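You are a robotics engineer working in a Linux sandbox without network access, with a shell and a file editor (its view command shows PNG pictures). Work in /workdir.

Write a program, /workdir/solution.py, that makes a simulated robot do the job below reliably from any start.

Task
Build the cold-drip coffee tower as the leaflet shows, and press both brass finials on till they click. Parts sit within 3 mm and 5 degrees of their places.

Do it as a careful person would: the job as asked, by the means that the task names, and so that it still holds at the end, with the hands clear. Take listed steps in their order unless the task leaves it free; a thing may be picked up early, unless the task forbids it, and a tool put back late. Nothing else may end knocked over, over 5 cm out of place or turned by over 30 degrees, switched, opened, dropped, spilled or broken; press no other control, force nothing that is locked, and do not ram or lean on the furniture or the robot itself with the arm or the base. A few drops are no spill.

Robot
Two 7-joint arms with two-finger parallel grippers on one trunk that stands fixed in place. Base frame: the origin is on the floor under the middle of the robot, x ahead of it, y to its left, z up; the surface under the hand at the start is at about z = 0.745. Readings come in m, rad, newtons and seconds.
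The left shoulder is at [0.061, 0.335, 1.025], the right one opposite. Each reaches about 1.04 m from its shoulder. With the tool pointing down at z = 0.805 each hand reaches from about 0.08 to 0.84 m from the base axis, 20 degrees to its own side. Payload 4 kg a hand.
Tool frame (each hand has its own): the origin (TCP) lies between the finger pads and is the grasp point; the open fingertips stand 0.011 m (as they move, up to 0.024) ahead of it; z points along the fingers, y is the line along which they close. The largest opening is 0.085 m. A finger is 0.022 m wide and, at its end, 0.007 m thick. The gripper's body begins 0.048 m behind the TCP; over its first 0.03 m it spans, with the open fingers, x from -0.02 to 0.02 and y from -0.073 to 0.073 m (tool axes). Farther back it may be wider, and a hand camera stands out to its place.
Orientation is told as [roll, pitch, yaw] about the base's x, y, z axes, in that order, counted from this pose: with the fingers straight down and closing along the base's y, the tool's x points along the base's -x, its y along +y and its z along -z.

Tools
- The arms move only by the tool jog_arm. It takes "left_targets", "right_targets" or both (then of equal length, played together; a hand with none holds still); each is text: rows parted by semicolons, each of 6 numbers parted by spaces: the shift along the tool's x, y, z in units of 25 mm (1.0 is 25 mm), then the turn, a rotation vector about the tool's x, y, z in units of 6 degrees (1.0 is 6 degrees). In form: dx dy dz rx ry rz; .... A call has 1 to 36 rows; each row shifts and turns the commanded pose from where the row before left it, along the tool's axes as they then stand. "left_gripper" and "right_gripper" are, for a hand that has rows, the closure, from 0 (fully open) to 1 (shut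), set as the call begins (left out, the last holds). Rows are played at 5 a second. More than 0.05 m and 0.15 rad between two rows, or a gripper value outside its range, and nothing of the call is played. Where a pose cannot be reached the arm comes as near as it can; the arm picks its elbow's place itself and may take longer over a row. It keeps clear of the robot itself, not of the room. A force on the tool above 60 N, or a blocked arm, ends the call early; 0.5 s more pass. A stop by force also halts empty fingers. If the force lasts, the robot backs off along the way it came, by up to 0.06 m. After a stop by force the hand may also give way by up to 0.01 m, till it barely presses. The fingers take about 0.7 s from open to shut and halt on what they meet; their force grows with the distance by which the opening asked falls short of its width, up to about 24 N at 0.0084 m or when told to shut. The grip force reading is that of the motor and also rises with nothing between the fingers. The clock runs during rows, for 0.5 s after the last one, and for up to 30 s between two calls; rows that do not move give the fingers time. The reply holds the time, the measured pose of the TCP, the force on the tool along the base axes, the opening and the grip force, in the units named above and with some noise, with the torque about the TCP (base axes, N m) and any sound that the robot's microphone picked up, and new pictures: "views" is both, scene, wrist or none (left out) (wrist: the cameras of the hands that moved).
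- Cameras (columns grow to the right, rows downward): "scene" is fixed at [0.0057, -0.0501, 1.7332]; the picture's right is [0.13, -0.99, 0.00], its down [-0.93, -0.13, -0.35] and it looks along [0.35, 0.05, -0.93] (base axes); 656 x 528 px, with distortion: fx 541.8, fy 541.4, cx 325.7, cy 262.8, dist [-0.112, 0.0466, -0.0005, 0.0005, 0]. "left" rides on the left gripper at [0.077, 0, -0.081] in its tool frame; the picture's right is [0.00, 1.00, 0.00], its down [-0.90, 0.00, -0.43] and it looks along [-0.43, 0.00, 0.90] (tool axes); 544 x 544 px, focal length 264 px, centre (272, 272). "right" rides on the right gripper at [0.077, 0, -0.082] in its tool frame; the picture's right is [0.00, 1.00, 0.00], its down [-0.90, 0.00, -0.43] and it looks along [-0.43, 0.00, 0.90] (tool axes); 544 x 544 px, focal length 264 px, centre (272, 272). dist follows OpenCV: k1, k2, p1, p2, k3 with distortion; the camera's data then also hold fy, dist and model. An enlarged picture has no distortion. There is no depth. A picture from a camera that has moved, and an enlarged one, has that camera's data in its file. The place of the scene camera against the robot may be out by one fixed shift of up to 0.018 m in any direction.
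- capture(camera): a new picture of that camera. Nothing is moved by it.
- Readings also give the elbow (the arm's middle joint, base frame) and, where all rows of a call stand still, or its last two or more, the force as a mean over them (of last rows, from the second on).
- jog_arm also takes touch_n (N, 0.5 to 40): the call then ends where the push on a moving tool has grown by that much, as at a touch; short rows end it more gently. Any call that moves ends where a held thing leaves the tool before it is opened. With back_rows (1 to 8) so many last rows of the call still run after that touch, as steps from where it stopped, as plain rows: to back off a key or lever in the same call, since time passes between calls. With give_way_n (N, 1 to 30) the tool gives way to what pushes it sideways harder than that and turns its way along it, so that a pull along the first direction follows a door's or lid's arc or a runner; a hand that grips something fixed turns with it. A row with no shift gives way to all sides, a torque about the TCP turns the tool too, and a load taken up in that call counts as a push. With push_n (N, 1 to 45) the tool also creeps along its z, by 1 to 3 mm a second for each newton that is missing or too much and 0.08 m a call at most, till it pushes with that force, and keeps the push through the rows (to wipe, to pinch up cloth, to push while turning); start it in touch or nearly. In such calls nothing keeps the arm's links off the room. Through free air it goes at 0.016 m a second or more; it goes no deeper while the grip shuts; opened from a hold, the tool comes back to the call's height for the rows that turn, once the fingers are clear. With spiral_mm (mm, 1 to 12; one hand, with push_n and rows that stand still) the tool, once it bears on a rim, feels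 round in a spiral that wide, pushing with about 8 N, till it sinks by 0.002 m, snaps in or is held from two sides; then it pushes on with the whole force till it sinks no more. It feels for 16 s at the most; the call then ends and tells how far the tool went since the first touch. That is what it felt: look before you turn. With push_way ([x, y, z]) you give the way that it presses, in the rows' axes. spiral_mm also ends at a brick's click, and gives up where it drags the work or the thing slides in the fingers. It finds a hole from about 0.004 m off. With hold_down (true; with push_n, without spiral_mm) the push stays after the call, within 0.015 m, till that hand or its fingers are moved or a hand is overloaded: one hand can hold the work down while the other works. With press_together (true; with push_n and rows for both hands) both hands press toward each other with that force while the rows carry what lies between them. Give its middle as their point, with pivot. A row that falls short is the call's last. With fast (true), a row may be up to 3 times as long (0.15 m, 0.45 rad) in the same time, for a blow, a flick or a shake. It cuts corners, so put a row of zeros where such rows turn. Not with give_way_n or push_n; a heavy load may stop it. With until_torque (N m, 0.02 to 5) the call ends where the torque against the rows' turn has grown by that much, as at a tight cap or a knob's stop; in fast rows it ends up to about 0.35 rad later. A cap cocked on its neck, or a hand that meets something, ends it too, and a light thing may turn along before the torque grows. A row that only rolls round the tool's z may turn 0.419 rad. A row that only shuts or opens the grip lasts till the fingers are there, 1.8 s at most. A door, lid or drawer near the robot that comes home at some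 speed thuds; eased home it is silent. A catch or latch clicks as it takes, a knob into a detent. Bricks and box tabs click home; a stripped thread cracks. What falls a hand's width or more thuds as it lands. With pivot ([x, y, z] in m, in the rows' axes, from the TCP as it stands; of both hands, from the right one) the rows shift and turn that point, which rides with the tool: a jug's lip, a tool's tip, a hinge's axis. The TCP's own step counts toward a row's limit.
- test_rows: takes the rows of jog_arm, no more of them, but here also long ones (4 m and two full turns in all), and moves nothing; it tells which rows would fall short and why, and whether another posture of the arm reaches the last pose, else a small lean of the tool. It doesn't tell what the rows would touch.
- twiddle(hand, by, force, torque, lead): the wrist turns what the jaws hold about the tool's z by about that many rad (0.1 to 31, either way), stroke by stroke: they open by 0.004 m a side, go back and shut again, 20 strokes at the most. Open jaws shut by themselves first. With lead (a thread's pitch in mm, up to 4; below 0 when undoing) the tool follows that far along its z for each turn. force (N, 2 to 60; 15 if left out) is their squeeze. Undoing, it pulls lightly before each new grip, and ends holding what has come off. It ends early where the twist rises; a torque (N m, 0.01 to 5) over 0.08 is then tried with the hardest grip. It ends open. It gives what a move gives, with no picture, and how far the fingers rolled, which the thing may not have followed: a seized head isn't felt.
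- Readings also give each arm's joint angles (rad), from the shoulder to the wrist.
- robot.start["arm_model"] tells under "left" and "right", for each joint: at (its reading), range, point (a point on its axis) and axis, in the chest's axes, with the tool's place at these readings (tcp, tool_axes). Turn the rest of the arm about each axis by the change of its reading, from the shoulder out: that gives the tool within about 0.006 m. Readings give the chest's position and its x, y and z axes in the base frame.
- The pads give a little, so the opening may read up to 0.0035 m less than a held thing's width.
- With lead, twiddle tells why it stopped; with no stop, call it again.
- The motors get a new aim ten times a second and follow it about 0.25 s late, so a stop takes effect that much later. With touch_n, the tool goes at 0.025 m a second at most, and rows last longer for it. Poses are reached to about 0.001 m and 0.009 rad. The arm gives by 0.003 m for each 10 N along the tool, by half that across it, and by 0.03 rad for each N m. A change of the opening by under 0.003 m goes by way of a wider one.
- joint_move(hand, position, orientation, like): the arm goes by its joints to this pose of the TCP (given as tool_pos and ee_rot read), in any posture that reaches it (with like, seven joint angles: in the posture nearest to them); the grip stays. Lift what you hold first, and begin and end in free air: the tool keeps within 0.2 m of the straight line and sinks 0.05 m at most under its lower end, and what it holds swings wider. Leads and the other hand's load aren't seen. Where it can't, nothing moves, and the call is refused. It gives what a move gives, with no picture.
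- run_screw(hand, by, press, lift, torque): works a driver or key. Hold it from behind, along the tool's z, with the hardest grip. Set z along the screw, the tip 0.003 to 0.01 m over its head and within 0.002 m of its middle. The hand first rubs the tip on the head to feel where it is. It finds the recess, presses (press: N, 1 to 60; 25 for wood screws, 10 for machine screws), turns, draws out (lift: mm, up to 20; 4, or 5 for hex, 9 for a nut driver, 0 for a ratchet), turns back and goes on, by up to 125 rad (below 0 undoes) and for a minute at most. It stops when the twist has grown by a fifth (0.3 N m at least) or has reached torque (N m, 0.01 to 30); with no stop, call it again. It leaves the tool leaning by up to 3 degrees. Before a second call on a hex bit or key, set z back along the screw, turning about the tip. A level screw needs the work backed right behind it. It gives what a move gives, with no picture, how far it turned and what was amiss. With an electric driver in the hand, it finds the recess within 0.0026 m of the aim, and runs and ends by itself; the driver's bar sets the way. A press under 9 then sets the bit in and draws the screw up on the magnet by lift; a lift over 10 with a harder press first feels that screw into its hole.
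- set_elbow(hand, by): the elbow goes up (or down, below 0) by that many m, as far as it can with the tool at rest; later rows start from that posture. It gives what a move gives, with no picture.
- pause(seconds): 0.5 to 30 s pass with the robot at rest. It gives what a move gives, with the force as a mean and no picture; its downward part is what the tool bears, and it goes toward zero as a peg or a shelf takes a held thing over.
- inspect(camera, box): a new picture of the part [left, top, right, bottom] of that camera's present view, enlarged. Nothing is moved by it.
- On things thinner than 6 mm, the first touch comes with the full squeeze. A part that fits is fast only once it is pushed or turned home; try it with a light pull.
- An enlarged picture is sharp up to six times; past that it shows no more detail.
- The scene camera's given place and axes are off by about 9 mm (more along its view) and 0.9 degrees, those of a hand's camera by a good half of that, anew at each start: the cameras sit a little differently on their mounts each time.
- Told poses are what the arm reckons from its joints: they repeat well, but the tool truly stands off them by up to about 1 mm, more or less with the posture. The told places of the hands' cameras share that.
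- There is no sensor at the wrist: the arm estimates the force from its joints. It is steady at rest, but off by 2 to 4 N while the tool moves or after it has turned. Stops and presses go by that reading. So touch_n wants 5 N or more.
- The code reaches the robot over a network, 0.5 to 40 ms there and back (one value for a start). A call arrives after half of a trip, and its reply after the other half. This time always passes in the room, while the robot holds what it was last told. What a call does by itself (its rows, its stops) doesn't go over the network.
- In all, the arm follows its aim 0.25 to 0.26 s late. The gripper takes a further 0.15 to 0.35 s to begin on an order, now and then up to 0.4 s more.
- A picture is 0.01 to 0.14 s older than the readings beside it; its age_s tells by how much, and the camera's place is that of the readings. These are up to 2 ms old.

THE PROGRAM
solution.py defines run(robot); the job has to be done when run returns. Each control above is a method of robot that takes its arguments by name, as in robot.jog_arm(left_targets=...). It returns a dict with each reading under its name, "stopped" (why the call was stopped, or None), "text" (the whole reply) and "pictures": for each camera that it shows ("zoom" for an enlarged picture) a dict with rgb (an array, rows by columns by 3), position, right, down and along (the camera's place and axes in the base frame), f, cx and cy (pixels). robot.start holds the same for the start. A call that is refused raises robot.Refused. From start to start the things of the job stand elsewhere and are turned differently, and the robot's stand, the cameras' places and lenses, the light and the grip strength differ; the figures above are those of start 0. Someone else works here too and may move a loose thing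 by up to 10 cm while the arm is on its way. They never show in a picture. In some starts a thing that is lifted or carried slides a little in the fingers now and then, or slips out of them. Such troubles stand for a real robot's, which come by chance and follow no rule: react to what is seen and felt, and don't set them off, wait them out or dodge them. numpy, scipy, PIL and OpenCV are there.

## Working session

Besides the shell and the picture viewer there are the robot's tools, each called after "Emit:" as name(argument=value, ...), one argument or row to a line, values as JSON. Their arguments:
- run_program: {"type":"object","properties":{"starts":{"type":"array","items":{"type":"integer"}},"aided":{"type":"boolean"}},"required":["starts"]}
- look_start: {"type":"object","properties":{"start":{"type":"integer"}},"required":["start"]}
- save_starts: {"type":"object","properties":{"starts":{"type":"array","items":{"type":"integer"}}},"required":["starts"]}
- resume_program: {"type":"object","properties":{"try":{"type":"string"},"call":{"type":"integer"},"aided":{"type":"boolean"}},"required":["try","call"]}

Start 0 reads:
time_s: 0.0
left_tool_pos: [0.438, 0.1415, 1.0641]
left_ee_rot: [0.0, 0.0, 0.002]
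left_ft_force: [0.0, 0.0, 0.0]
left_wrist_torque: [0.0, 0.0, 0.0]
left_opening: 0.0853
left_grip_force: 0.0
left_joint angles: [0.15, 0.304, -0.428, 1.468, 0.127, 1.396, 2.557]
left_elbow: [0.1828, 0.317, 1.4272]
right_tool_pos: [0.4859, -0.2437, 1.0582]
right_ee_rot: [0.0, -0.002, 0.0]
right_ft_force: [0.0, 0.0, 0.0]
right_wrist_torque: [0.0, 0.0, 0.0]
right_opening: 0.0853
right_grip_force: 0.1
right_joint angles: [-0.496, 0.529, -1.152, 1.431, 0.482, 1.487, 2.499]
right_elbow: [0.238, -0.4369, 1.3911]
chest position: [0.0002, 0.0, 1.0248]
chest axes: [[1.0, 0.0004, 0.0], [-0.0004, 1.0, 0.0], [0.0, 0.0, 1.0]]
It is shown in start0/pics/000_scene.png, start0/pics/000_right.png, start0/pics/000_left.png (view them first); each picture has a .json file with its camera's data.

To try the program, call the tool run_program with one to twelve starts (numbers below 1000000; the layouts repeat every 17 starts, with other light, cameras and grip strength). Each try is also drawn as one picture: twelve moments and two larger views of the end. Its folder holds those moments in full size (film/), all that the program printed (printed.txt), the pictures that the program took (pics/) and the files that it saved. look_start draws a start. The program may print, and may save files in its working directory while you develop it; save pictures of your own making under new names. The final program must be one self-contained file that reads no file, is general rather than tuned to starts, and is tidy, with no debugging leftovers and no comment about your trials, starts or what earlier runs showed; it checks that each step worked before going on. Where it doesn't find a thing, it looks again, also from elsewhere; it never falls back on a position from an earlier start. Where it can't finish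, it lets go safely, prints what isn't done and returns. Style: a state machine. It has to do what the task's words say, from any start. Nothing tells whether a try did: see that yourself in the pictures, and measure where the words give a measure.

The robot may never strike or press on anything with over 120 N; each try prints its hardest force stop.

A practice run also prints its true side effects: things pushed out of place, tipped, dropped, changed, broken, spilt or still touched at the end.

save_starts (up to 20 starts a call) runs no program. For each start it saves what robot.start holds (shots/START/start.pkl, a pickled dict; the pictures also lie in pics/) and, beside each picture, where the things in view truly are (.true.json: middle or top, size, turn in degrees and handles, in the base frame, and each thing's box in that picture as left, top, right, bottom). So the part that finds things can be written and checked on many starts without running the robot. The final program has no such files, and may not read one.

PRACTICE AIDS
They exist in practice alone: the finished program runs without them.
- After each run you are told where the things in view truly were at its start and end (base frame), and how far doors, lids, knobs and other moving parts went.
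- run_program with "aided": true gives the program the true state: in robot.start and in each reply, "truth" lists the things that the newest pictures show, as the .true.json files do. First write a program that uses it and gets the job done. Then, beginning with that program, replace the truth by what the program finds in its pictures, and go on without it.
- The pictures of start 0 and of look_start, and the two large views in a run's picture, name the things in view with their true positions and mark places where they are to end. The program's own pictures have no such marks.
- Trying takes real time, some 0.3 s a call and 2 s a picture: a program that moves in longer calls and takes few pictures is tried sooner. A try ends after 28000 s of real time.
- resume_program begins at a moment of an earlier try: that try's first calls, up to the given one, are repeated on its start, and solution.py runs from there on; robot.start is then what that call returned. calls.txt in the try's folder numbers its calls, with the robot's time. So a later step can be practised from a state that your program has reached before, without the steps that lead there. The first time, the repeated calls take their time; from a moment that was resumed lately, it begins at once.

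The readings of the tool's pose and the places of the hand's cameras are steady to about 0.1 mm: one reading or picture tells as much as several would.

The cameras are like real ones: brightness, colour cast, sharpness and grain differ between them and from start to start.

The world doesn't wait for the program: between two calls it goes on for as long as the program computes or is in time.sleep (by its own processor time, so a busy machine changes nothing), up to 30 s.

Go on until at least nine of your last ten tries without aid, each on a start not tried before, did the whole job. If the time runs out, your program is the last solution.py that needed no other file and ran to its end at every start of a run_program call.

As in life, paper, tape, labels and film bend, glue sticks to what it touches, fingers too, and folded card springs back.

```bash
cd /workdir && ls -laR . | head -50 && cat start0/pics/*.json
```

```text
.:
total 16
drwxr-xr-x  4 agent agent 4096 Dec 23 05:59 .
drwxr-xr-x 22 root  root  4096 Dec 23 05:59 ..
drwxr-xr-x  2 agent agent 4096 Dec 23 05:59 pics
drwxr-xr-x  3 agent agent 4096 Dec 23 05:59 start0

./pics:
total 8
drwxr-xr-x 2 agent agent 4096 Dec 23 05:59 .
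drwxr-xr-x 4 agent agent 4096 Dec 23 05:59 ..

./start0:
total 12
drwxr-xr-x 3 agent agent 4096 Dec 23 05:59 .
drwxr-xr-x 4 agent agent 4096 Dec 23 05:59 ..
drwxr-xr-x 2 agent agent 4096 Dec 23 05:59 pics

./start0/pics:
total 1296
drwxr-xr-x 2 agent agent   4096 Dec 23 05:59 .
drwxr-xr-x 3 agent agent   4096 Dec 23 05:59 ..
-rw-r--r-- 1 agent agent    195 Jan  1  1970 000_left.json
-rw-r--r-- 1 agent agent 366837 Jan  1  1970 000_left.png
-rw-r--r-- 1 agent agent    192 Jan  1  1970 000_right.json
-rw-r--r-- 1 agent agent 390401 Jan  1  1970 000_right.png
-rw-r--r-- 1 agent agent    276 Jan  1  1970 000_scene.json
-rw-r--r-- 1 agent agent 543676 Jan  1  1970 000_scene.png
{"position": [0.3614, 0.141, 1.1451], "right": [-0.0021, 1.0, -0.0002], "down": [0.9027, 0.0019, 0.4301], "along": [0.4301, 0.0008, -0.9027], "f": 264.1, "cx": 272.0, "cy": 272.0, "age_s": 0.043}{"position": [0.4093, -0.2432, 1.1408], "right": [0.0005, 1.0, 0.0003], "down": [0.9024, -0.0005, 0.4309], "along": [0.4309, 0.0, -0.9024], "f": 264.1, "cx": 272.0, "cy": 272.0, "age_s": 0.03}{"position": [0.0057, -0.0501, 1.7332], "right": [0.1343, -0.9909, 0.0], "down": [-0.9264, -0.1255, -0.355], "along": [0.3517, 0.0477, -0.9349], "f": 541.8, "cx": 325.7, "cy": 262.8, "fy": 541.4, "dist": [-0.112, 0.0466, -0.0005, 0.0005, 0], "model": "radial", "age_s": 0.093}
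```

View /workdir/start0/pics/000_scene.png

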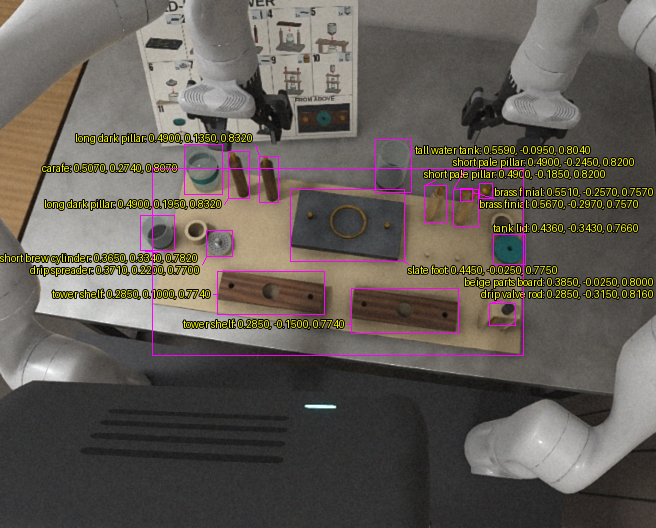

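View /workdir/start0/pics/000_right.png

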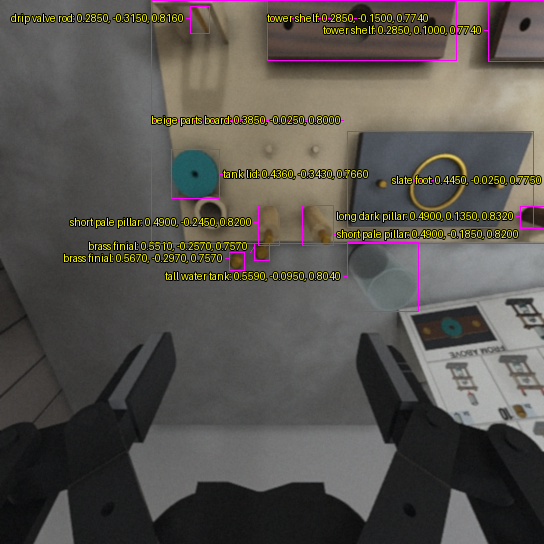

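View /workdir/start0/pics/000_left.png

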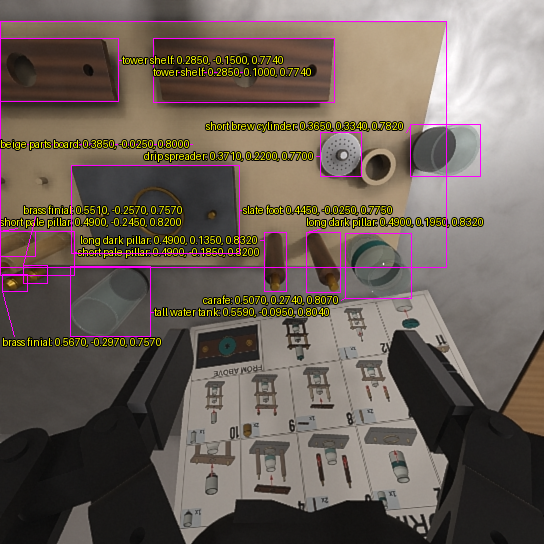

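Emit:
save_starts(
  starts=[0,1,2,3,4,5,6,7,8,9,10,11,12,13,14,15,16],
)

```text
shots/0: start.pkl, pics/000_scene.true.json, pics/000_right.true.json, pics/000_left.true.json
shots/1: start.pkl, pics/000_scene.true.json, pics/000_right.true.json, pics/000_left.true.json
shots/2: start.pkl, pics/000_scene.true.json, pics/000_right.true.json, pics/000_left.true.json
shots/3: start.pkl, pics/000_scene.true.json, pics/000_right.true.json, pics/000_left.true.json
shots/4: start.pkl, pics/000_scene.true.json, pics/000_right.true.json, pics/000_left.true.json
shots/5: start.pkl, pics/000_scene.true.json, pics/000_right.true.json, pics/000_left.true.json
shots/6: start.pkl, pics/000_scene.true.json, pics/000_right.true.json, pics/000_left.true.json
shots/7: start.pkl, pics/000_scene.true.json, pics/000_right.true.json, pics/000_left.true.json
shots/8: start.pkl, pics/000_scene.true.json, pics/000_right.true.json, pics/000_left.true.json
shots/9: start.pkl, pics/000_scene.true.json, pics/000_right.true.json, pics/000_left.true.json
shots/10: start.pkl, pics/000_scene.true.json, pics/000_right.true.json, pics/000_left.true.json
shots/11: start.pkl, pics/000_scene.true.json, pics/000_right.true.json, pics/000_left.true.json
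shots/12: start.pkl, pics/000_scene.true.json, pics/000_right.true.json, pics/000_left.true.json
shots/13: start.pkl, pics/000_scene.true.json, pics/000_right.true.json, pics/000_left.true.json
shots/14: start.pkl, pics/000_scene.true.json, pics/000_right.true.json, pics/000_left.true.json
shots/15: start.pkl, pics/000_scene.true.json, pics/000_right.true.json, pics/000_left.true.json
shots/16: start.pkl, pics/000_scene.true.json, pics/000_right.true.json, pics/000_left.true.json
```

```bash
cd /workdir && ls -R shots | head -40; nproc; free -g; python3 -c "import cv2, scipy, numpy; print(cv2.__version__, scipy.__version__, numpy.__version__)"; python3 --version; pip list 2>/dev/null
```

```text
shots:
0
1
10
11
12
13
14
15
16
2
3
4
5
6
7
8
9

shots/0:
pics
start.pkl

shots/0/pics:
000_left.json
000_left.png
000_left.true.json
000_right.json
000_right.png
000_right.true.json
000_scene.json
000_scene.png
000_scene.true.json

shots/1:
pics
start.pkl

shots/1/pics:
000_left.json
2
               total        used        free      shared  buff/cache   available
Mem:               3           0           3           0           0           3
Swap:              0           0           0
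4.12.0 1.16.1 2.3.5
Python 3.13.15
```

```bash
cd /workdir && cat shots/0/pics/000_scene.true.json; echo; python3 -c "
import pickle
d=pickle.load(open('shots/0/start.pkl','rb'))
for k,v in d.items():
    if k=='pictures':
        for c,p in v.items(): print(c,{a:(b if a!='rgb' else b.shape) for a,b in p.items()})
    else: print(k,repr(v))
"
```

```text
{"time_s": 0.0, "things": [{"name": "carafe", "centre": [0.507, 0.274, 0.807], "size": [0.06, 0.06, 0.101], "yaw": 99.0, "tilt": 0, "foot_top_z": [0.757, 0.858], "box": [184, 144, 222, 194]}, {"name": "long dark pillar", "centre": [0.49, 0.195, 0.832], "size": [0.024, 0.024, 0.151], "yaw": -90.0, "tilt": 0, "foot_top_z": [0.757, 0.908], "box": [228, 151, 249, 198]}, {"name": "short pale pillar", "centre": [0.49, -0.185, 0.82], "size": [0.024, 0.024, 0.126], "yaw": -90.0, "tilt": 0, "foot_top_z": [0.757, 0.883], "box": [424, 185, 446, 222]}, {"name": "tower shelf", "centre": [0.285, 0.1, 0.774], "size": [0.194, 0.056, 0.01], "yaw": -90.0, "tilt": 0, "foot_top_z": [0.769, 0.779], "box": [217, 271, 324, 314]}, {"name": "long dark pillar", "centre": [0.49, 0.135, 0.832], "size": [0.024, 0.024, 0.151], "yaw": -90.0, "tilt": 0, "foot_top_z": [0.757, 0.908], "box": [259, 156, 278, 202]}, {"name": "short pale pillar", "centre": [0.49, -0.245, 0.82], "size": [0.024, 0.024, 0.126], "yaw": -90.0, "tilt": 0, "foot_top_z": [0.757, 0.883], "box": [453, 189, 478, 226]}, {"name": "tower shelf", "centre": [0.285, -0.15, 0.774], "size": [0.194, 0.056, 0.01], "yaw": -90.0, "tilt": 0, "foot_top_z": [0.769, 0.779], "box": [351, 288, 458, 333]}, {"name": "short brew cylinder", "centre": [0.365, 0.334, 0.782], "size": [0.052, 0.052, 0.074], "yaw": -126.0, "tilt": 0, "foot_top_z": [0.745, 0.819], "box": [140, 215, 174, 250]}, {"name": "drip spreader",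 "centre": [0.371, 0.22, 0.77], "size": [0.052, 0.052, 0.026], "yaw": -117.0, "tilt": 0, "foot_top_z": [0.757, 0.783], "box": [206, 230, 232, 256]}, {"name": "tall water tank", "centre": [0.559, -0.095, 0.804], "size": [0.06, 0.06, 0.119], "yaw": -85.0, "tilt": 0, "foot_top_z": [0.745, 0.864], "box": [375, 139, 411, 192]}, {"name": "tank lid", "centre": [0.436, -0.343, 0.766], "size": [0.06, 0.06, 0.019], "yaw": -31.0, "tilt": 0, "foot_top_z": [0.757, 0.776], "box": [493, 234, 525, 264]}, {"name": "drip valve rod", "centre": [0.285, -0.315, 0.816], "size": [0.018, 0.018, 0.114], "yaw": -90.0, "tilt": 0, "foot_top_z": [0.759, 0.873], "box": [489, 303, 515, 325]}, {"name": "brass finial", "centre": [0.551, -0.257, 0.757], "size": [0.022, 0.022, 0.025], "yaw": -1.0, "tilt": 0, "foot_top_z": [0.745, 0.77], "box": [460, 188, 472, 201]}, {"name": "brass finial", "centre": [0.567, -0.297, 0.757], "size": [0.022, 0.022, 0.025], "yaw": 166.0, "tilt": 0, "foot_top_z": [0.745, 0.77], "box": [479, 183, 492, 198]}, {"name": "slate foot", "centre": [0.445, -0.025, 0.775], "size": [0.21, 0.12, 0.036], "yaw": -90.0, "tilt": 0, "foot_top_z": [0.757, 0.793], "box": [290, 189, 404, 261]}, {"name": "beige parts board", "centre": [0.385, -0.025, 0.8], "size": [0.7, 0.3, 0.11], "yaw": -90.0, "tilt": 0, "foot_top_z": [0.745, 0.855], "box": [152, 168, 523, 355]}]}
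stopped None
text 'time_s: 0.0\nleft_tool_pos: [0.438, 0.1415, 1.0641]\nleft_ee_rot: [0.0, 0.0, 0.002]\nleft_ft_force: [0.0, 0.0, 0.0]\nleft_wrist_torque: [0.0, 0.0, 0.0]\nleft_opening: 0.0853\nleft_grip_force: 0.0\nleft_joint angles: [0.15, 0.304, -0.428, 1.468, 0.127, 1.396, 2.557]\nleft_elbow: [0.1828, 0.317, 1.4272]\nright_tool_pos: [0.4859, -0.2437, 1.0582]\nright_ee_rot: [0.0, -0.002, 0.0]\nright_ft_force: [0.0, 0.0, 0.0]\nright_wrist_torque: [0.0, 0.0, 0.0]\nright_opening: 0.0853\nright_grip_force: 0.1\nright_joint angles: [-0.496, 0.529, -1.152, 1.431, 0.482, 1.487, 2.499]\nright_elbow: [0.238, -0.4369, 1.3911]\nchest position: [0.0002, 0.0, 1.0248]\nchest axes: [[1.0, 0.0004, 0.0], [-0.0004, 1.0, 0.0], [0.0, 0.0, 1.0]]'
time_s 0.0
left_tool_pos [0.438, 0.1415, 1.0641]
left_ee_rot [0.0, 0.0, 0.002]
left_ft_force [0.0, 0.0, 0.0]
left_wrist_torque [0.0, 0.0, 0.0]
left_opening 0.0853
left_grip_force 0.0
left_joint angles [0.15, 0.304, -0.428, 1.468, 0.127, 1.396, 2.557]
left_elbow [0.1828, 0.317, 1.4272]
right_tool_pos [0.4859, -0.2437, 1.0582]
right_ee_rot [0.0, -0.002, 0.0]
right_ft_force [0.0, 0.0, 0.0]
right_wrist_torque [0.0, 0.0, 0.0]
right_opening 0.0853
right_grip_force 0.1
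right_joint angles [-0.496, 0.529, -1.152, 1.431, 0.482, 1.487, 2.499]
right_elbow [0.238, -0.4369, 1.3911]
chest position [0.0002, 0.0, 1.0248]
chest axes [[1.0, 0.0004, 0.0], [-0.0004, 1.0, 0.0], [0.0, 0.0, 1.0]]
scene {'position': array([ 0.0057, -0.0501,  1.7332]), 'right': array([ 0.1343, -0.9909,  0.    ]), 'down': array([-0.9264, -0.1255, -0.355 ]), 'along': array([ 0.3517,  0.0477, -0.9349]), 'f': 541.8, 'cx': 325.7, 'cy': 262.8, 'fy': 541.4, 'dist': array([-0.112 ,  0.0466, -0.0005,  0.0005,  0.    ]), 'model': 'radial', 'age_s': 0.093, 'rgb': (528, 656, 3)}
right {'position': array([ 0.4093, -0.2432,  1.1408]), 'right': array([5.e-04, 1.e+00, 3.e-04]), 'down': array([ 9.024e-01, -5.000e-04,  4.309e-01]), 'along': array([ 0.4309,  0.    , -0.9024]), 'f': 264.1, 'cx': 272.0, 'cy': 272.0, 'age_s': 0.03, 'rgb': (544, 544, 3)}
left {'position': array([0.3614, 0.141 , 1.1451]), 'right': array([-2.1e-03,  1.0e+00, -2.0e-04]), 'down': array([0.9027, 0.0019, 0.4301]), 'along': array([ 4.301e-01,  8.000e-04, -9.027e-01]), 'f': 264.1, 'cx': 272.0, 'cy': 272.0, 'age_s': 0.043, 'rgb': (544, 544, 3)}
arm_model {'left': {'at': [0.15045, 0.30439, -0.4283, 1.46765, 0.12689, 1.39714, 2.55621], 'range': [[-3.05433, 3.05433], [-2.19911, 2.19911], [-3.05433, 3.05433], [0.03491, 2.53073], [-3.05433, 3.05433], [-2.04204, 2.04204], [-3.05433, 3.05433]], 'point': [[0.06, 0.33, -0.1284], [0.0608, 0.3353, 0.0], [0.1241, 0.3322, 0.2007], [0.1831, 0.3174, 0.4022], [0.3511, 0.1989, 0.367], [0.438, 0.1413, 0.3487], [0.438, 0.1412, 0.1812]], 'axis': [[0.0, 0.0, -1.0], [0.1499, 0.9887, 0.0], [0.2963, -0.0449, 0.954], [0.5281, 0.84, -0.1244], [0.8221, -0.5424, -0.1729], [0.5507, 0.8347, 0.0003], [0.0002, 0.0002, -1.0]], 'slides': [False, False, False, False, False, False, False], 'tcp': [0.438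, 0.1413, 0.0392], 'tool_axes': [[-1.0, -0.0022, -0.0002], [-0.0022, 1.0, 0.0002], [0.0002, 0.0002, -1.0]]}, 'right': {'at': [-0.49602, 0.52901, -1.15227, 1.43117, 0.48154, 1.48667, 2.49879], 'range': [[-3.05433, 3.05433], [-2.19911, 2.19911], [-3.05433, 3.05433], [0.03491, 2.53073], [-3.05433, 3.05433], [-2.04204, 2.04204], [-3.05433, 3.05433]], 'point': [[0.06, -0.33, -0.1284], [0.0574, -0.3347, 0.0], [0.1478, -0.3909, 0.1816], [0.238, -0.4367, 0.3662], [0.4011, -0.3076, 0.3518], [0.4855, -0.2442, 0.3431], [0.4856, -0.2441, 0.1756]], 'axis': [[0.0, 0.0, 1.0], [0.476, 0.8795, 0.0], [-0.4438, 0.2402, -0.8633], [-0.5003, 0.7329, 0.4611], [-0.798, -0.597, 0.083], [-0.5991, 0.8007, -0.0005], [-0.0012, -0.0003, 1.0]], 'slides': [False, False, False, False, False, False, False], 'tcp': [0.4858, -0.244, 0.0336], 'tool_axes': [[-1.0, 0.0005, -0.0012], [0.0005, 1.0, 0.0003], [0.0012, 0.0003, -1.0]]}}
```

```bash
cd /workdir && python3 -c "
from PIL import Image
ims=[Image.open(f'shots/{i}/pics/000_scene.png').crop((0,0,656,420)) for i in range(17)]
for k in range(3):
    W=Image.new('RGB',(656*2,420*3))
    for j,im in enumerate(ims[k*6:k*6+6]): W.paste(im,((j%2)*656,(j//2)*420))
    W.save(f'/tmp/m{k}.png')
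"
```

```text
(no output)
```

View /tmp/m0.png

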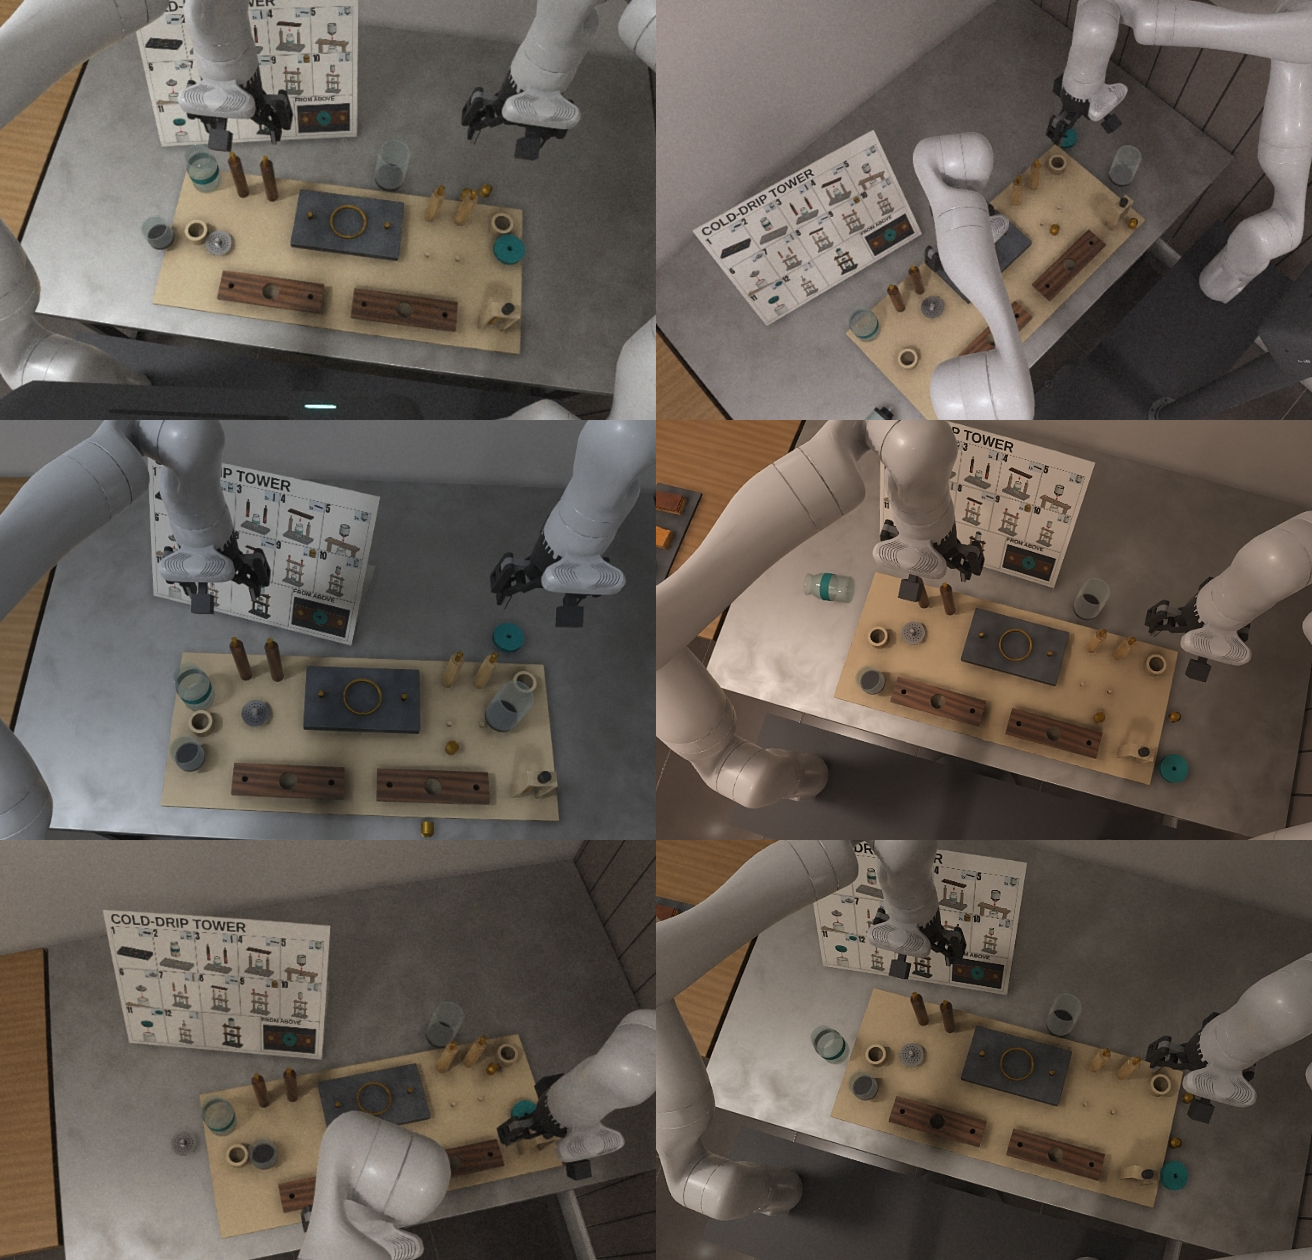

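View /tmp/m1.png

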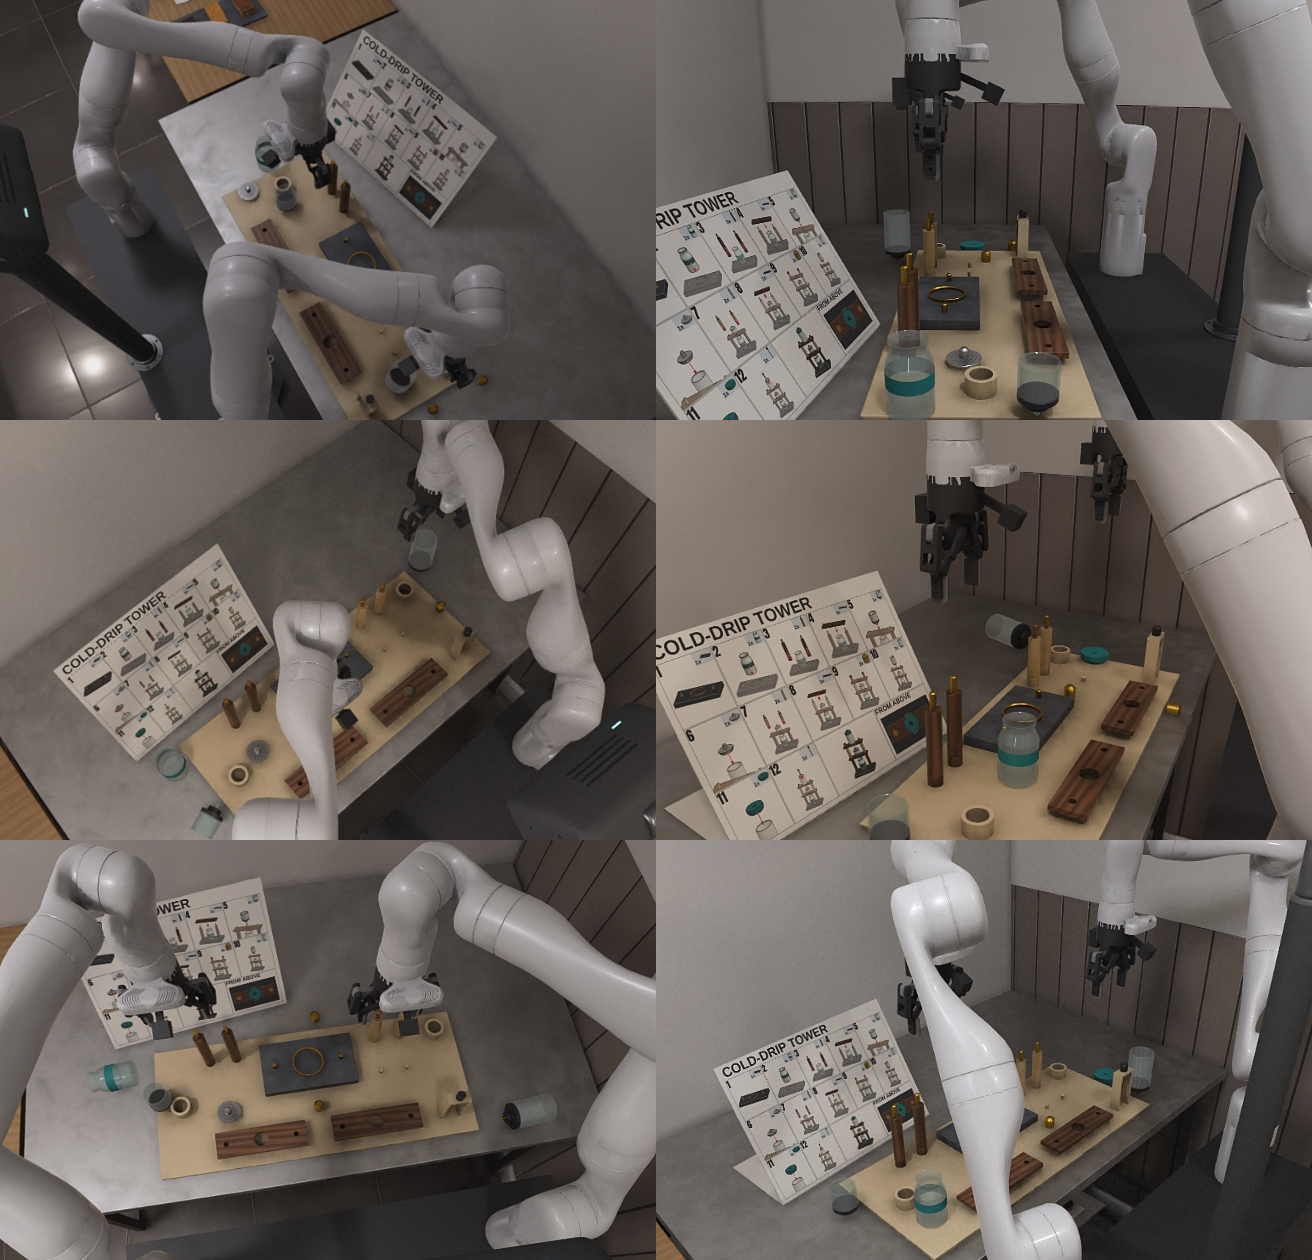

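View /tmp/m2.png

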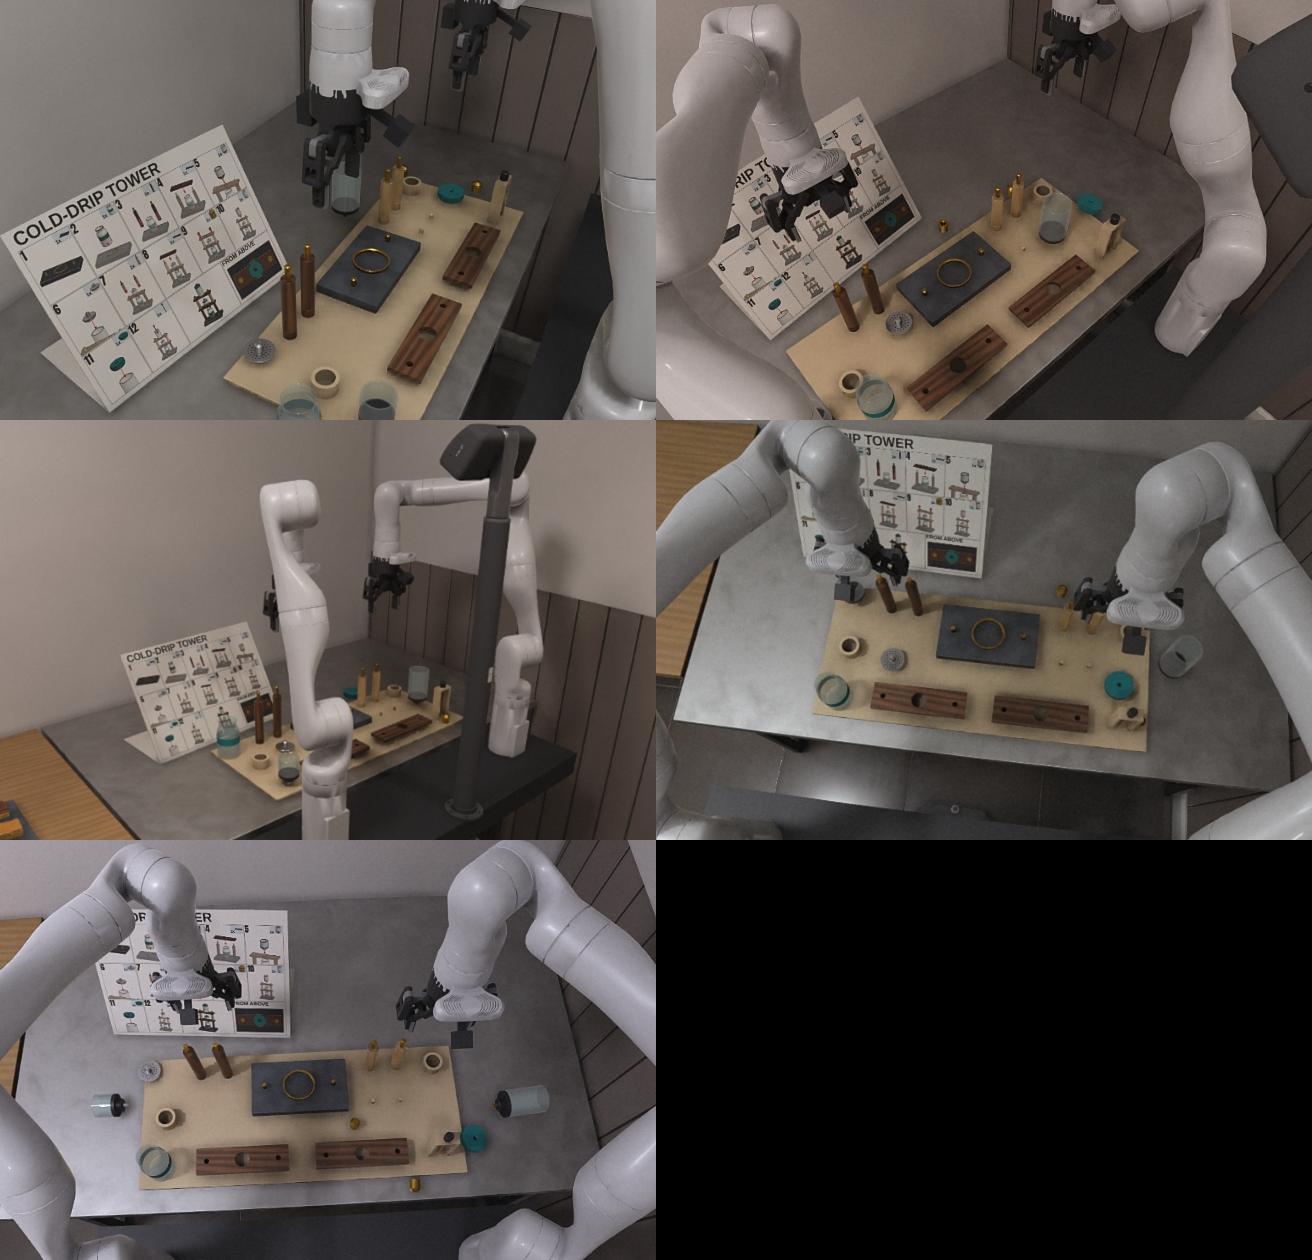

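```bash
cd /workdir && cat > truthlib.py <<'E'
import json,glob,pickle,numpy as np
def truth(i):
    out={}
    for c in ['scene','left','right']:
        for t in json.load(open(f'/workdir/shots/{i}/pics/000_{c}.true.json'))['things']:
            out[(t['name'],tuple(t['centre']))]=t
    return list(out.values())
E
python3 -c "
from truthlib import *
import collections
by=collections.defaultdict(list)
for i in range(17):
    for t in truth(i): by[t['name']].append((i,t))
for n in ['beige parts board','slate foot','carafe','short brew cylinder','tall water tank','drip spreader','tank lid','brass finial']:
    print(n)
    for i,t in by[n]: print(' ',i,t['centre'],t['yaw'],t['tilt'],t['foot_top_z'])
print(by.keys())
"
```

```text
beige parts board
  0 [0.385, -0.025, 0.8] -90.0 0 [0.745, 0.855]
  1 [0.435, 0.025, 0.8] -90.0 0 [0.745, 0.855]
  4 [0.635, 0.025, 0.8] -90.0 0 [0.745, 0.855]
  6 [0.435, -0.075, 0.8] -90.0 0 [0.745, 0.855]
  8 [0.435, -0.075, 0.8] -90.0 0 [0.745, 0.855]
  10 [0.435, 0.025, 0.8] -90.0 0 [0.745, 0.855]
  12 [0.435, 0.075, 0.8] -90.0 0 [0.745, 0.855]
  14 [0.385, -0.025, 0.8] -90.0 0 [0.745, 0.855]
slate foot
  0 [0.445, -0.025, 0.775] -90.0 0 [0.757, 0.793]
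  1 [0.495, 0.025, 0.775] -90.0 0 [0.757, 0.793]
  2 [0.445, -0.025, 0.775] -90.0 0 [0.757, 0.793]
  3 [0.445, -0.025, 0.775] -90.0 0 [0.757, 0.793]
  4 [0.695, 0.025, 0.775] -90.0 0 [0.757, 0.793]
  5 [0.445, -0.075, 0.775] -90.0 0 [0.757, 0.793]
  6 [0.495, -0.075, 0.775] -90.0 0 [0.757, 0.793]
  7 [0.445, -0.075, 0.775] -90.0 0 [0.757, 0.793]
  8 [0.495, -0.075, 0.775] -90.0 0 [0.757, 0.793]
  9 [0.495, -0.075, 0.775] -90.0 0 [0.757, 0.793]
  10 [0.495, 0.025, 0.775] -90.0 0 [0.757, 0.793]
  11 [0.545, -0.075, 0.775] -90.0 0 [0.757, 0.793]
  12 [0.495, 0.075, 0.775] -90.0 0 [0.757, 0.793]
  13 [0.445, -0.075, 0.775] -90.0 0 [0.757, 0.793]
  14 [0.445, -0.025, 0.775] -90.0 0 [0.757, 0.793]
  15 [0.545, -0.075, 0.775] -90.0 0 [0.757, 0.793]
  16 [0.445, 0.025, 0.775] -90.0 0 [0.757, 0.793]
carafe
  0 [0.507, 0.274, 0.807] 99.0 0 [0.757, 0.858]
  1 [0.553, 0.333, 0.807] -131.0 0 [0.757, 0.858]
  2 [0.442, 0.279, 0.807] -66.0 0 [0.757, 0.858]
  3 [0.466, 0.408, 0.775] 7.0 90 [0.736, 0.814]
  4 [0.714, 0.335, 0.807] -117.0 0 [0.757, 0.858]
  5 [0.376, 0.311, 0.795] -39.0 0 [0.745, 0.846]
  6 [0.439, 0.306, 0.795] -56.0 0 [0.745, 0.846]
  7 [0.472, 0.263, 0.807] 38.0 0 [0.757, 0.858]
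  8 [0.547, 0.311, 0.795] 40.0 0 [0.745, 0.846]
  9 [0.437, 0.078, 0.807] 8.0 0 [0.757, 0.858]
  10 [0.53, 0.465, 0.775] -176.0 90 [0.744, 0.806]
  11 [0.417, 0.208, 0.807] 167.0 0 [0.757, 0.858]
  12 [0.424, 0.46, 0.795] 70.0 0 [0.745, 0.846]
  13 [0.319, 0.202, 0.807] -99.0 0 [0.757, 0.858]
  14 [0.486, 0.296, 0.807] 113.0 0 [0.757, 0.858]
  15 [0.376, 0.22, 0.807] 152.0 0 [0.757, 0.858]
  16 [0.28, 0.324, 0.807] -154.0 0 [0.757, 0.858]
short brew cylinder
  0 [0.365, 0.334, 0.782] -126.0 0 [0.745, 0.819]
  1 [0.38, 0.445, 0.77] 5.0 90 [0.74, 0.801]
  2 [0.318, 0.274, 0.794] 160.0 0 [0.757, 0.831]
  3 [0.286, 0.243, 0.794] 110.0 0 [0.757, 0.831]
  4 [0.621, 0.263, 0.794] -158.0 0 [0.757, 0.831]
  5 [0.31, 0.212, 0.794] -68.0 0 [0.757, 0.831]
  6 [0.418, 0.164, 0.794] -153.0 0 [0.757, 0.831]
  7 [0.316, 0.269, 0.794] 59.0 0 [0.757, 0.831]
  8 [0.403, 0.32, 0.77] -158.0 90 [0.74, 0.801]
  9 [0.522, 0.291, 0.782] -108.0 0 [0.745, 0.819]
  10 [0.454, 0.357, 0.794] 17.0 0 [0.757, 0.831]
  11 [0.553, 0.311, 0.782] 156.0 0 [0.745, 0.819]
  12 [0.338, 0.391, 0.794] 13.0 0 [0.757, 0.831]
  13 [0.364, 0.301, 0.782] -176.0 0 [0.745, 0.819]
  14 [0.272, 0.261, 0.794] -131.0 0 [0.757, 0.831]
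  15 [0.607, 0.23, 0.794] -121.0 0 [0.757, 0.831]
  16 [0.423, 0.44, 0.77] -1.0 90 [0.74, 0.801]
tall water tank
  0 [0.559, -0.095, 0.804] -85.0 0 [0.745, 0.864]
  1 [0.404, -0.365, 0.804] -114.0 0 [0.745, 0.864]
  2 [0.416, -0.276, 0.816] -151.0 0 [0.757, 0.876]
  3 [0.573, -0.153, 0.804] 124.0 0 [0.745, 0.864]
  4 [0.809, -0.148, 0.804] 104.0 0 [0.745, 0.864]
  5 [0.56, -0.14, 0.804] 161.0 0 [0.745, 0.864]
  6 [0.423, -0.354, 0.816] -70.0 0 [0.757, 0.876]
  7 [0.575, -0.367, 0.804] 146.0 0 [0.745, 0.864]
  8 [0.573, -0.466, 0.804] -76.0 0 [0.745, 0.864]
  9 [0.677, -0.439, 0.774] 67.0 90 [0.739, 0.81]
  10 [0.301, -0.429, 0.775] -175.0 90 [0.742, 0.808]
  11 [0.396, -0.459, 0.804] -53.0 0 [0.745, 0.864]
  12 [0.627, -0.076, 0.804] 87.0 0 [0.745, 0.864]
  13 [0.384, -0.3, 0.816] -113.0 0 [0.757, 0.876]
  14 [0.389, -0.327, 0.816] 68.0 0 [0.757, 0.876]
  15 [0.525, -0.47, 0.804] -174.0 0 [0.745, 0.864]
  16 [0.38, -0.453, 0.775] 5.0 90 [0.733, 0.817]
drip spreader
  0 [0.371, 0.22, 0.77] -117.0 0 [0.757, 0.783]
  1 [0.486, 0.194, 0.77] -7.0 0 [0.757, 0.783]
  2 [0.411, 0.169, 0.77] -63.0 0 [0.757, 0.783]
  3 [0.416, 0.197, 0.77] 76.0 0 [0.757, 0.783]
  4 [0.688, 0.42, 0.758] 76.0 0 [0.745, 0.771]
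  5 [0.408, 0.145, 0.77] -9.0 0 [0.757, 0.783]
  6 [0.351, 0.249, 0.77] -69.0 0 [0.757, 0.783]
  7 [0.409, 0.14, 0.77] -112.0 0 [0.757, 0.783]
  8 [0.454, 0.148, 0.77] 143.0 0 [0.757, 0.783]
  9 [0.335, 0.231, 0.77] 77.0 0 [0.757, 0.783]
  10 [0.41, 0.214, 0.77] 162.0 0 [0.757, 0.783]
  11 [0.683, -0.11, 0.758] -165.0 0 [0.745, 0.771]
  12 [0.561, 0.356, 0.77] -73.0 0 [0.757, 0.783]
  13 [0.434, 0.075, 0.77] -169.0 0 [0.757, 0.783]
  14 [0.416, 0.164, 0.77] 116.0 0 [0.757, 0.783]
  15 [0.47, 0.121, 0.77] 10.0 0 [0.757, 0.783]
  16 [0.503, 0.363, 0.77] 102.0 0 [0.757, 0.783]
tank lid
  0 [0.436, -0.343, 0.766] -31.0 0 [0.757, 0.776]
  1 [0.579, -0.355, 0.754] 124.0 0 [0.745, 0.764]
  2 [0.589, -0.309, 0.754] -91.0 0 [0.745, 0.764]
  3 [0.282, -0.415, 0.754] 142.0 0 [0.745, 0.764]
  4 [0.6, -0.275, 0.766] 18.0 0 [0.757, 0.776]
  5 [0.31, -0.447, 0.761] -85.0 15 [0.743, 0.778]
  6 [0.346, -0.458, 0.754] 6.0 0 [0.745, 0.764]
  7 [0.401, -0.457, 0.754] -19.0 0 [0.745, 0.764]
  8 [0.639, -0.148, 0.754] -170.0 0 [0.745, 0.764]
  9 [0.468, -0.411, 0.766] 77.0 0 [0.757, 0.776]
  10 [0.631, -0.229, 0.754] 148.0 0 [0.745, 0.764]
  11 [0.494, -0.46, 0.754] 177.0 0 [0.745, 0.764]
  12 [0.447, -0.244, 0.766] -55.0 0 [0.757, 0.776]
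  13 [0.395, -0.439, 0.762] 44.0 19 [0.739, 0.785]
  14 [0.582, -0.233, 0.754] 104.0 0 [0.745, 0.764]
  15 [0.466, -0.358, 0.766] 89.0 0 [0.757, 0.776]
  16 [0.306, -0.344, 0.761] -56.0 17 [0.74, 0.782]
brass finial
  0 [0.551, -0.257, 0.757] -1.0 0 [0.745, 0.77]
  0 [0.567, -0.297, 0.757] 166.0 0 [0.745, 0.77]
  1 [0.421, -0.143, 0.769] 142.0 0 [0.757, 0.782]
  1 [0.3, -0.288, 0.769] 173.0 0 [0.757, 0.782]
  2 [0.213, -0.142, 0.756] -92.0 90 [0.743, 0.769]
  2 [0.358, -0.187, 0.769] -152.0 0 [0.757, 0.782]
  3 [0.39, -0.395, 0.757] 9.0 0 [0.745, 0.77]
  3 [0.343, -0.235, 0.769] 12.0 0 [0.757, 0.782]
  4 [0.493, -0.339, 0.757] 31.0 0 [0.745, 0.77]
  4 [0.713, -0.237, 0.769] 28.0 0 [0.757, 0.782]
  5 [0.378, -0.439, 0.757] 133.0 0 [0.745, 0.77]
  5 [0.48, -0.446, 0.757] -121.0 0 [0.745, 0.77]
  6 [0.463, -0.449, 0.757] 177.0 0 [0.745, 0.77]
  6 [0.599, -0.452, 0.757] 150.0 0 [0.745, 0.77]
  7 [0.369, -0.339, 0.769] 46.0 0 [0.757, 0.782]
  7 [0.3, -0.469, 0.757] 154.0 0 [0.745, 0.77]
  8 [0.447, -0.414, 0.769] -114.0 0 [0.757, 0.782]
  8 [0.613, -0.219, 0.757] -123.0 0 [0.745, 0.77]
  9 [0.266, -0.26, 0.756] 92.0 90 [0.743, 0.768]
  9 [0.457, -0.216, 0.769] 73.0 0 [0.757, 0.782]
  10 [0.618, -0.009, 0.757] 78.0 0 [0.745, 0.77]
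  10 [0.392, 0.017, 0.769] 131.0 0 [0.757, 0.782]
  11 [0.453, -0.183, 0.769] -24.0 0 [0.757, 0.782]
  11 [0.653, -0.291, 0.756] -94.0 89 [0.744, 0.768]
  12 [0.585, -0.303, 0.757] 11.0 0 [0.745, 0.77]
  12 [0.409, -0.323, 0.757] 17.0 0 [0.745, 0.77]
  13 [0.571, -0.147, 0.757] -65.0 180 [0.745, 0.77]
  13 [0.552, -0.34, 0.757] -98.0 0 [0.745, 0.77]
  14 [0.557, -0.041, 0.757] -117.0 0 [0.745, 0.77]
  14 [0.252, -0.302, 0.769] 88.0 0 [0.757, 0.782]
  15 [0.676, -0.225, 0.757] -159.0 0 [0.745, 0.77]
  15 [0.394, -0.404, 0.769] 143.0 0 [0.757, 0.782]
  16 [0.213, -0.208, 0.756] -95.0 89 [0.74, 0.771]
  16 [0.353, -0.091, 0.769] 174.0 0 [0.757, 0.782]
dict_keys(['carafe', 'long dark pillar', 'short pale pillar', 'tower shelf', 'short brew cylinder', 'drip spreader', 'tall water tank', 'tank lid', 'drip valve rod', 'brass finial', 'slate foot', 'beige parts board', 'drip tower leaflet'])
```

```bash
cd /workdir && cat > solution.py <<'E'
def run(robot):
    r=robot.inspect(camera='scene', box=[0,110,300,420])
    print(r['text'])
    print({k:(v if k!='rgb' else v.shape) for k,v in r['pictures']['zoom'].items()})
    for box in [[0,200,110,310],[80,170,190,280],[160,130,270,240],[40,280,150,390],[120,240,230,350],[190,200,300,310]]:
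        robot.inspect(camera='scene', box=box)
E
```

```text
(no output)
```

Emit:
run_program(
  starts=[12],
)

```text
start 12: the program ran to its end; ended at 0 s after 7 calls; force stops 0; side effects: none; picture: runs/002_start12/film.png
truly, at the start (base frame, m): carafe middle [0.424, 0.46, 0.795], turned 70.0 degrees; long dark pillar middle [0.54, 0.295, 0.832], turned -90.0 degrees; short pale pillar middle [0.54, -0.085, 0.82], turned -90.0 degrees; tower shelf middle [0.335, 0.2, 0.774], turned -90.0 degrees; long dark pillar middle [0.54, 0.235, 0.832], turned -90.0 degrees; short pale pillar middle [0.54, -0.145, 0.82], turned -90.0 degrees; tower shelf middle [0.335, -0.05, 0.774], turned -90.0 degrees; short brew cylinder middle [0.338, 0.391, 0.794], turned 13.0 degrees; drip spreader middle [0.561, 0.356, 0.77], turned -73.0 degrees; tall water tank middle [0.627, -0.076, 0.804], turned 87.0 degrees; tank lid middle [0.447, -0.244, 0.766], turned -55.0 degrees; drip valve rod middle [0.335, -0.215, 0.816], turned -90.0 degrees; brass finial middle [0.585, -0.303, 0.757], turned 11.0 degrees; brass finial middle [0.409, -0.323, 0.757], turned 17.0 degrees; slate foot middle [0.495, 0.075, 0.775], turned -90.0 degrees; beige parts board middle [0.435, 0.075, 0.8], turned -90.0 degrees
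truly, at the end (base frame, m): carafe middle [0.424, 0.46, 0.795], turned 70.0 degrees; long dark pillar middle [0.54, 0.295, 0.832], turned -90.0 degrees; short pale pillar middle [0.54, -0.085, 0.82], turned -90.0 degrees; tower shelf middle [0.335, 0.2, 0.774], turned -90.0 degrees; long dark pillar middle [0.54, 0.235, 0.832], turned -90.0 degrees; short pale pillar middle [0.54, -0.145, 0.82], turned -90.0 degrees; tower shelf middle [0.335, -0.05, 0.774], turned -90.0 degrees; short brew cylinder middle [0.338, 0.391, 0.794], turned 13.0 degrees; drip spreader middle [0.561, 0.356, 0.77], turned -73.0 degrees; tall water tank middle [0.627, -0.076, 0.804], turned 87.0 degrees; tank lid middle [0.447, -0.244, 0.766], turned -55.0 degrees; drip valve rod middle [0.335, -0.215, 0.816], turned -90.0 degrees; brass finial middle [0.585, -0.303, 0.757], turned 11.0 degrees; brass finial middle [0.409, -0.323, 0.757], turned 17.0 degrees; slate foot middle [0.495, 0.075, 0.775], turned -90.0 degrees; beige parts board middle [0.435, 0.075, 0.8], turned -90.0 degrees
1.63 times; it has an f, cx and cy of its own
{'position': array([0.1735, 0.8524, 1.4602]), 'right': array([-0.8761, -0.4821,  0.    ]), 'down': array([-0.3019,  0.5487, -0.7796]), 'along': array([ 0.3759, -0.683 , -0.6263]), 'f': 959.9, 'cx': 569.9, 'cy': 259.5, 'age_s': 0.044, 'rgb': (527, 656, 3)}
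```

```bash
cd /workdir && ls -R runs/002_start12; cat runs/002_start12/calls.txt; python3 -c "
from PIL import Image
import glob
fs=sorted(glob.glob('runs/002_start12/pics/*zoom*.png'))
print(fs)
W=Image.new('RGB',(656*3,528*2))
for j,f in enumerate(fs[1:]): W.paste(Image.open(f),((j%3)*656,(j//3)*528))
W.save('/tmp/m.png')
"
```

```text
runs/002_start12:
calls.txt
film
film.png
pics
printed.txt
solution.py

runs/002_start12/film:
00_0s.png
01_0s.png
02_0s.png
03_0s.png
04_0s.png
05_0s.png
06_0s.png
07_0s.png
08_0s.png
09_0s.png
10_0s.png
11_0s.png

runs/002_start12/pics:
000_left.json
000_left.png
000_right.json
000_right.png
000_scene.json
000_scene.png
001_zoom.json
001_zoom.png
002_zoom.json
002_zoom.png
003_zoom.json
003_zoom.png
004_zoom.json
004_zoom.png
005_zoom.json
005_zoom.png
006_zoom.json
006_zoom.png
007_zoom.json
007_zoom.png
1 0.1 s inspect
2 0.1 s inspect
3 0.1 s inspect
4 0.2 s inspect
5 0.2 s inspect
6 0.2 s inspect
7 0.3 s inspect
['runs/002_start12/pics/001_zoom.png', 'runs/002_start12/pics/002_zoom.png', 'runs/002_start12/pics/003_zoom.png', 'runs/002_start12/pics/004_zoom.png', 'runs/002_start12/pics/005_zoom.png', 'runs/002_start12/pics/006_zoom.png', 'runs/002_start12/pics/007_zoom.png']
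```

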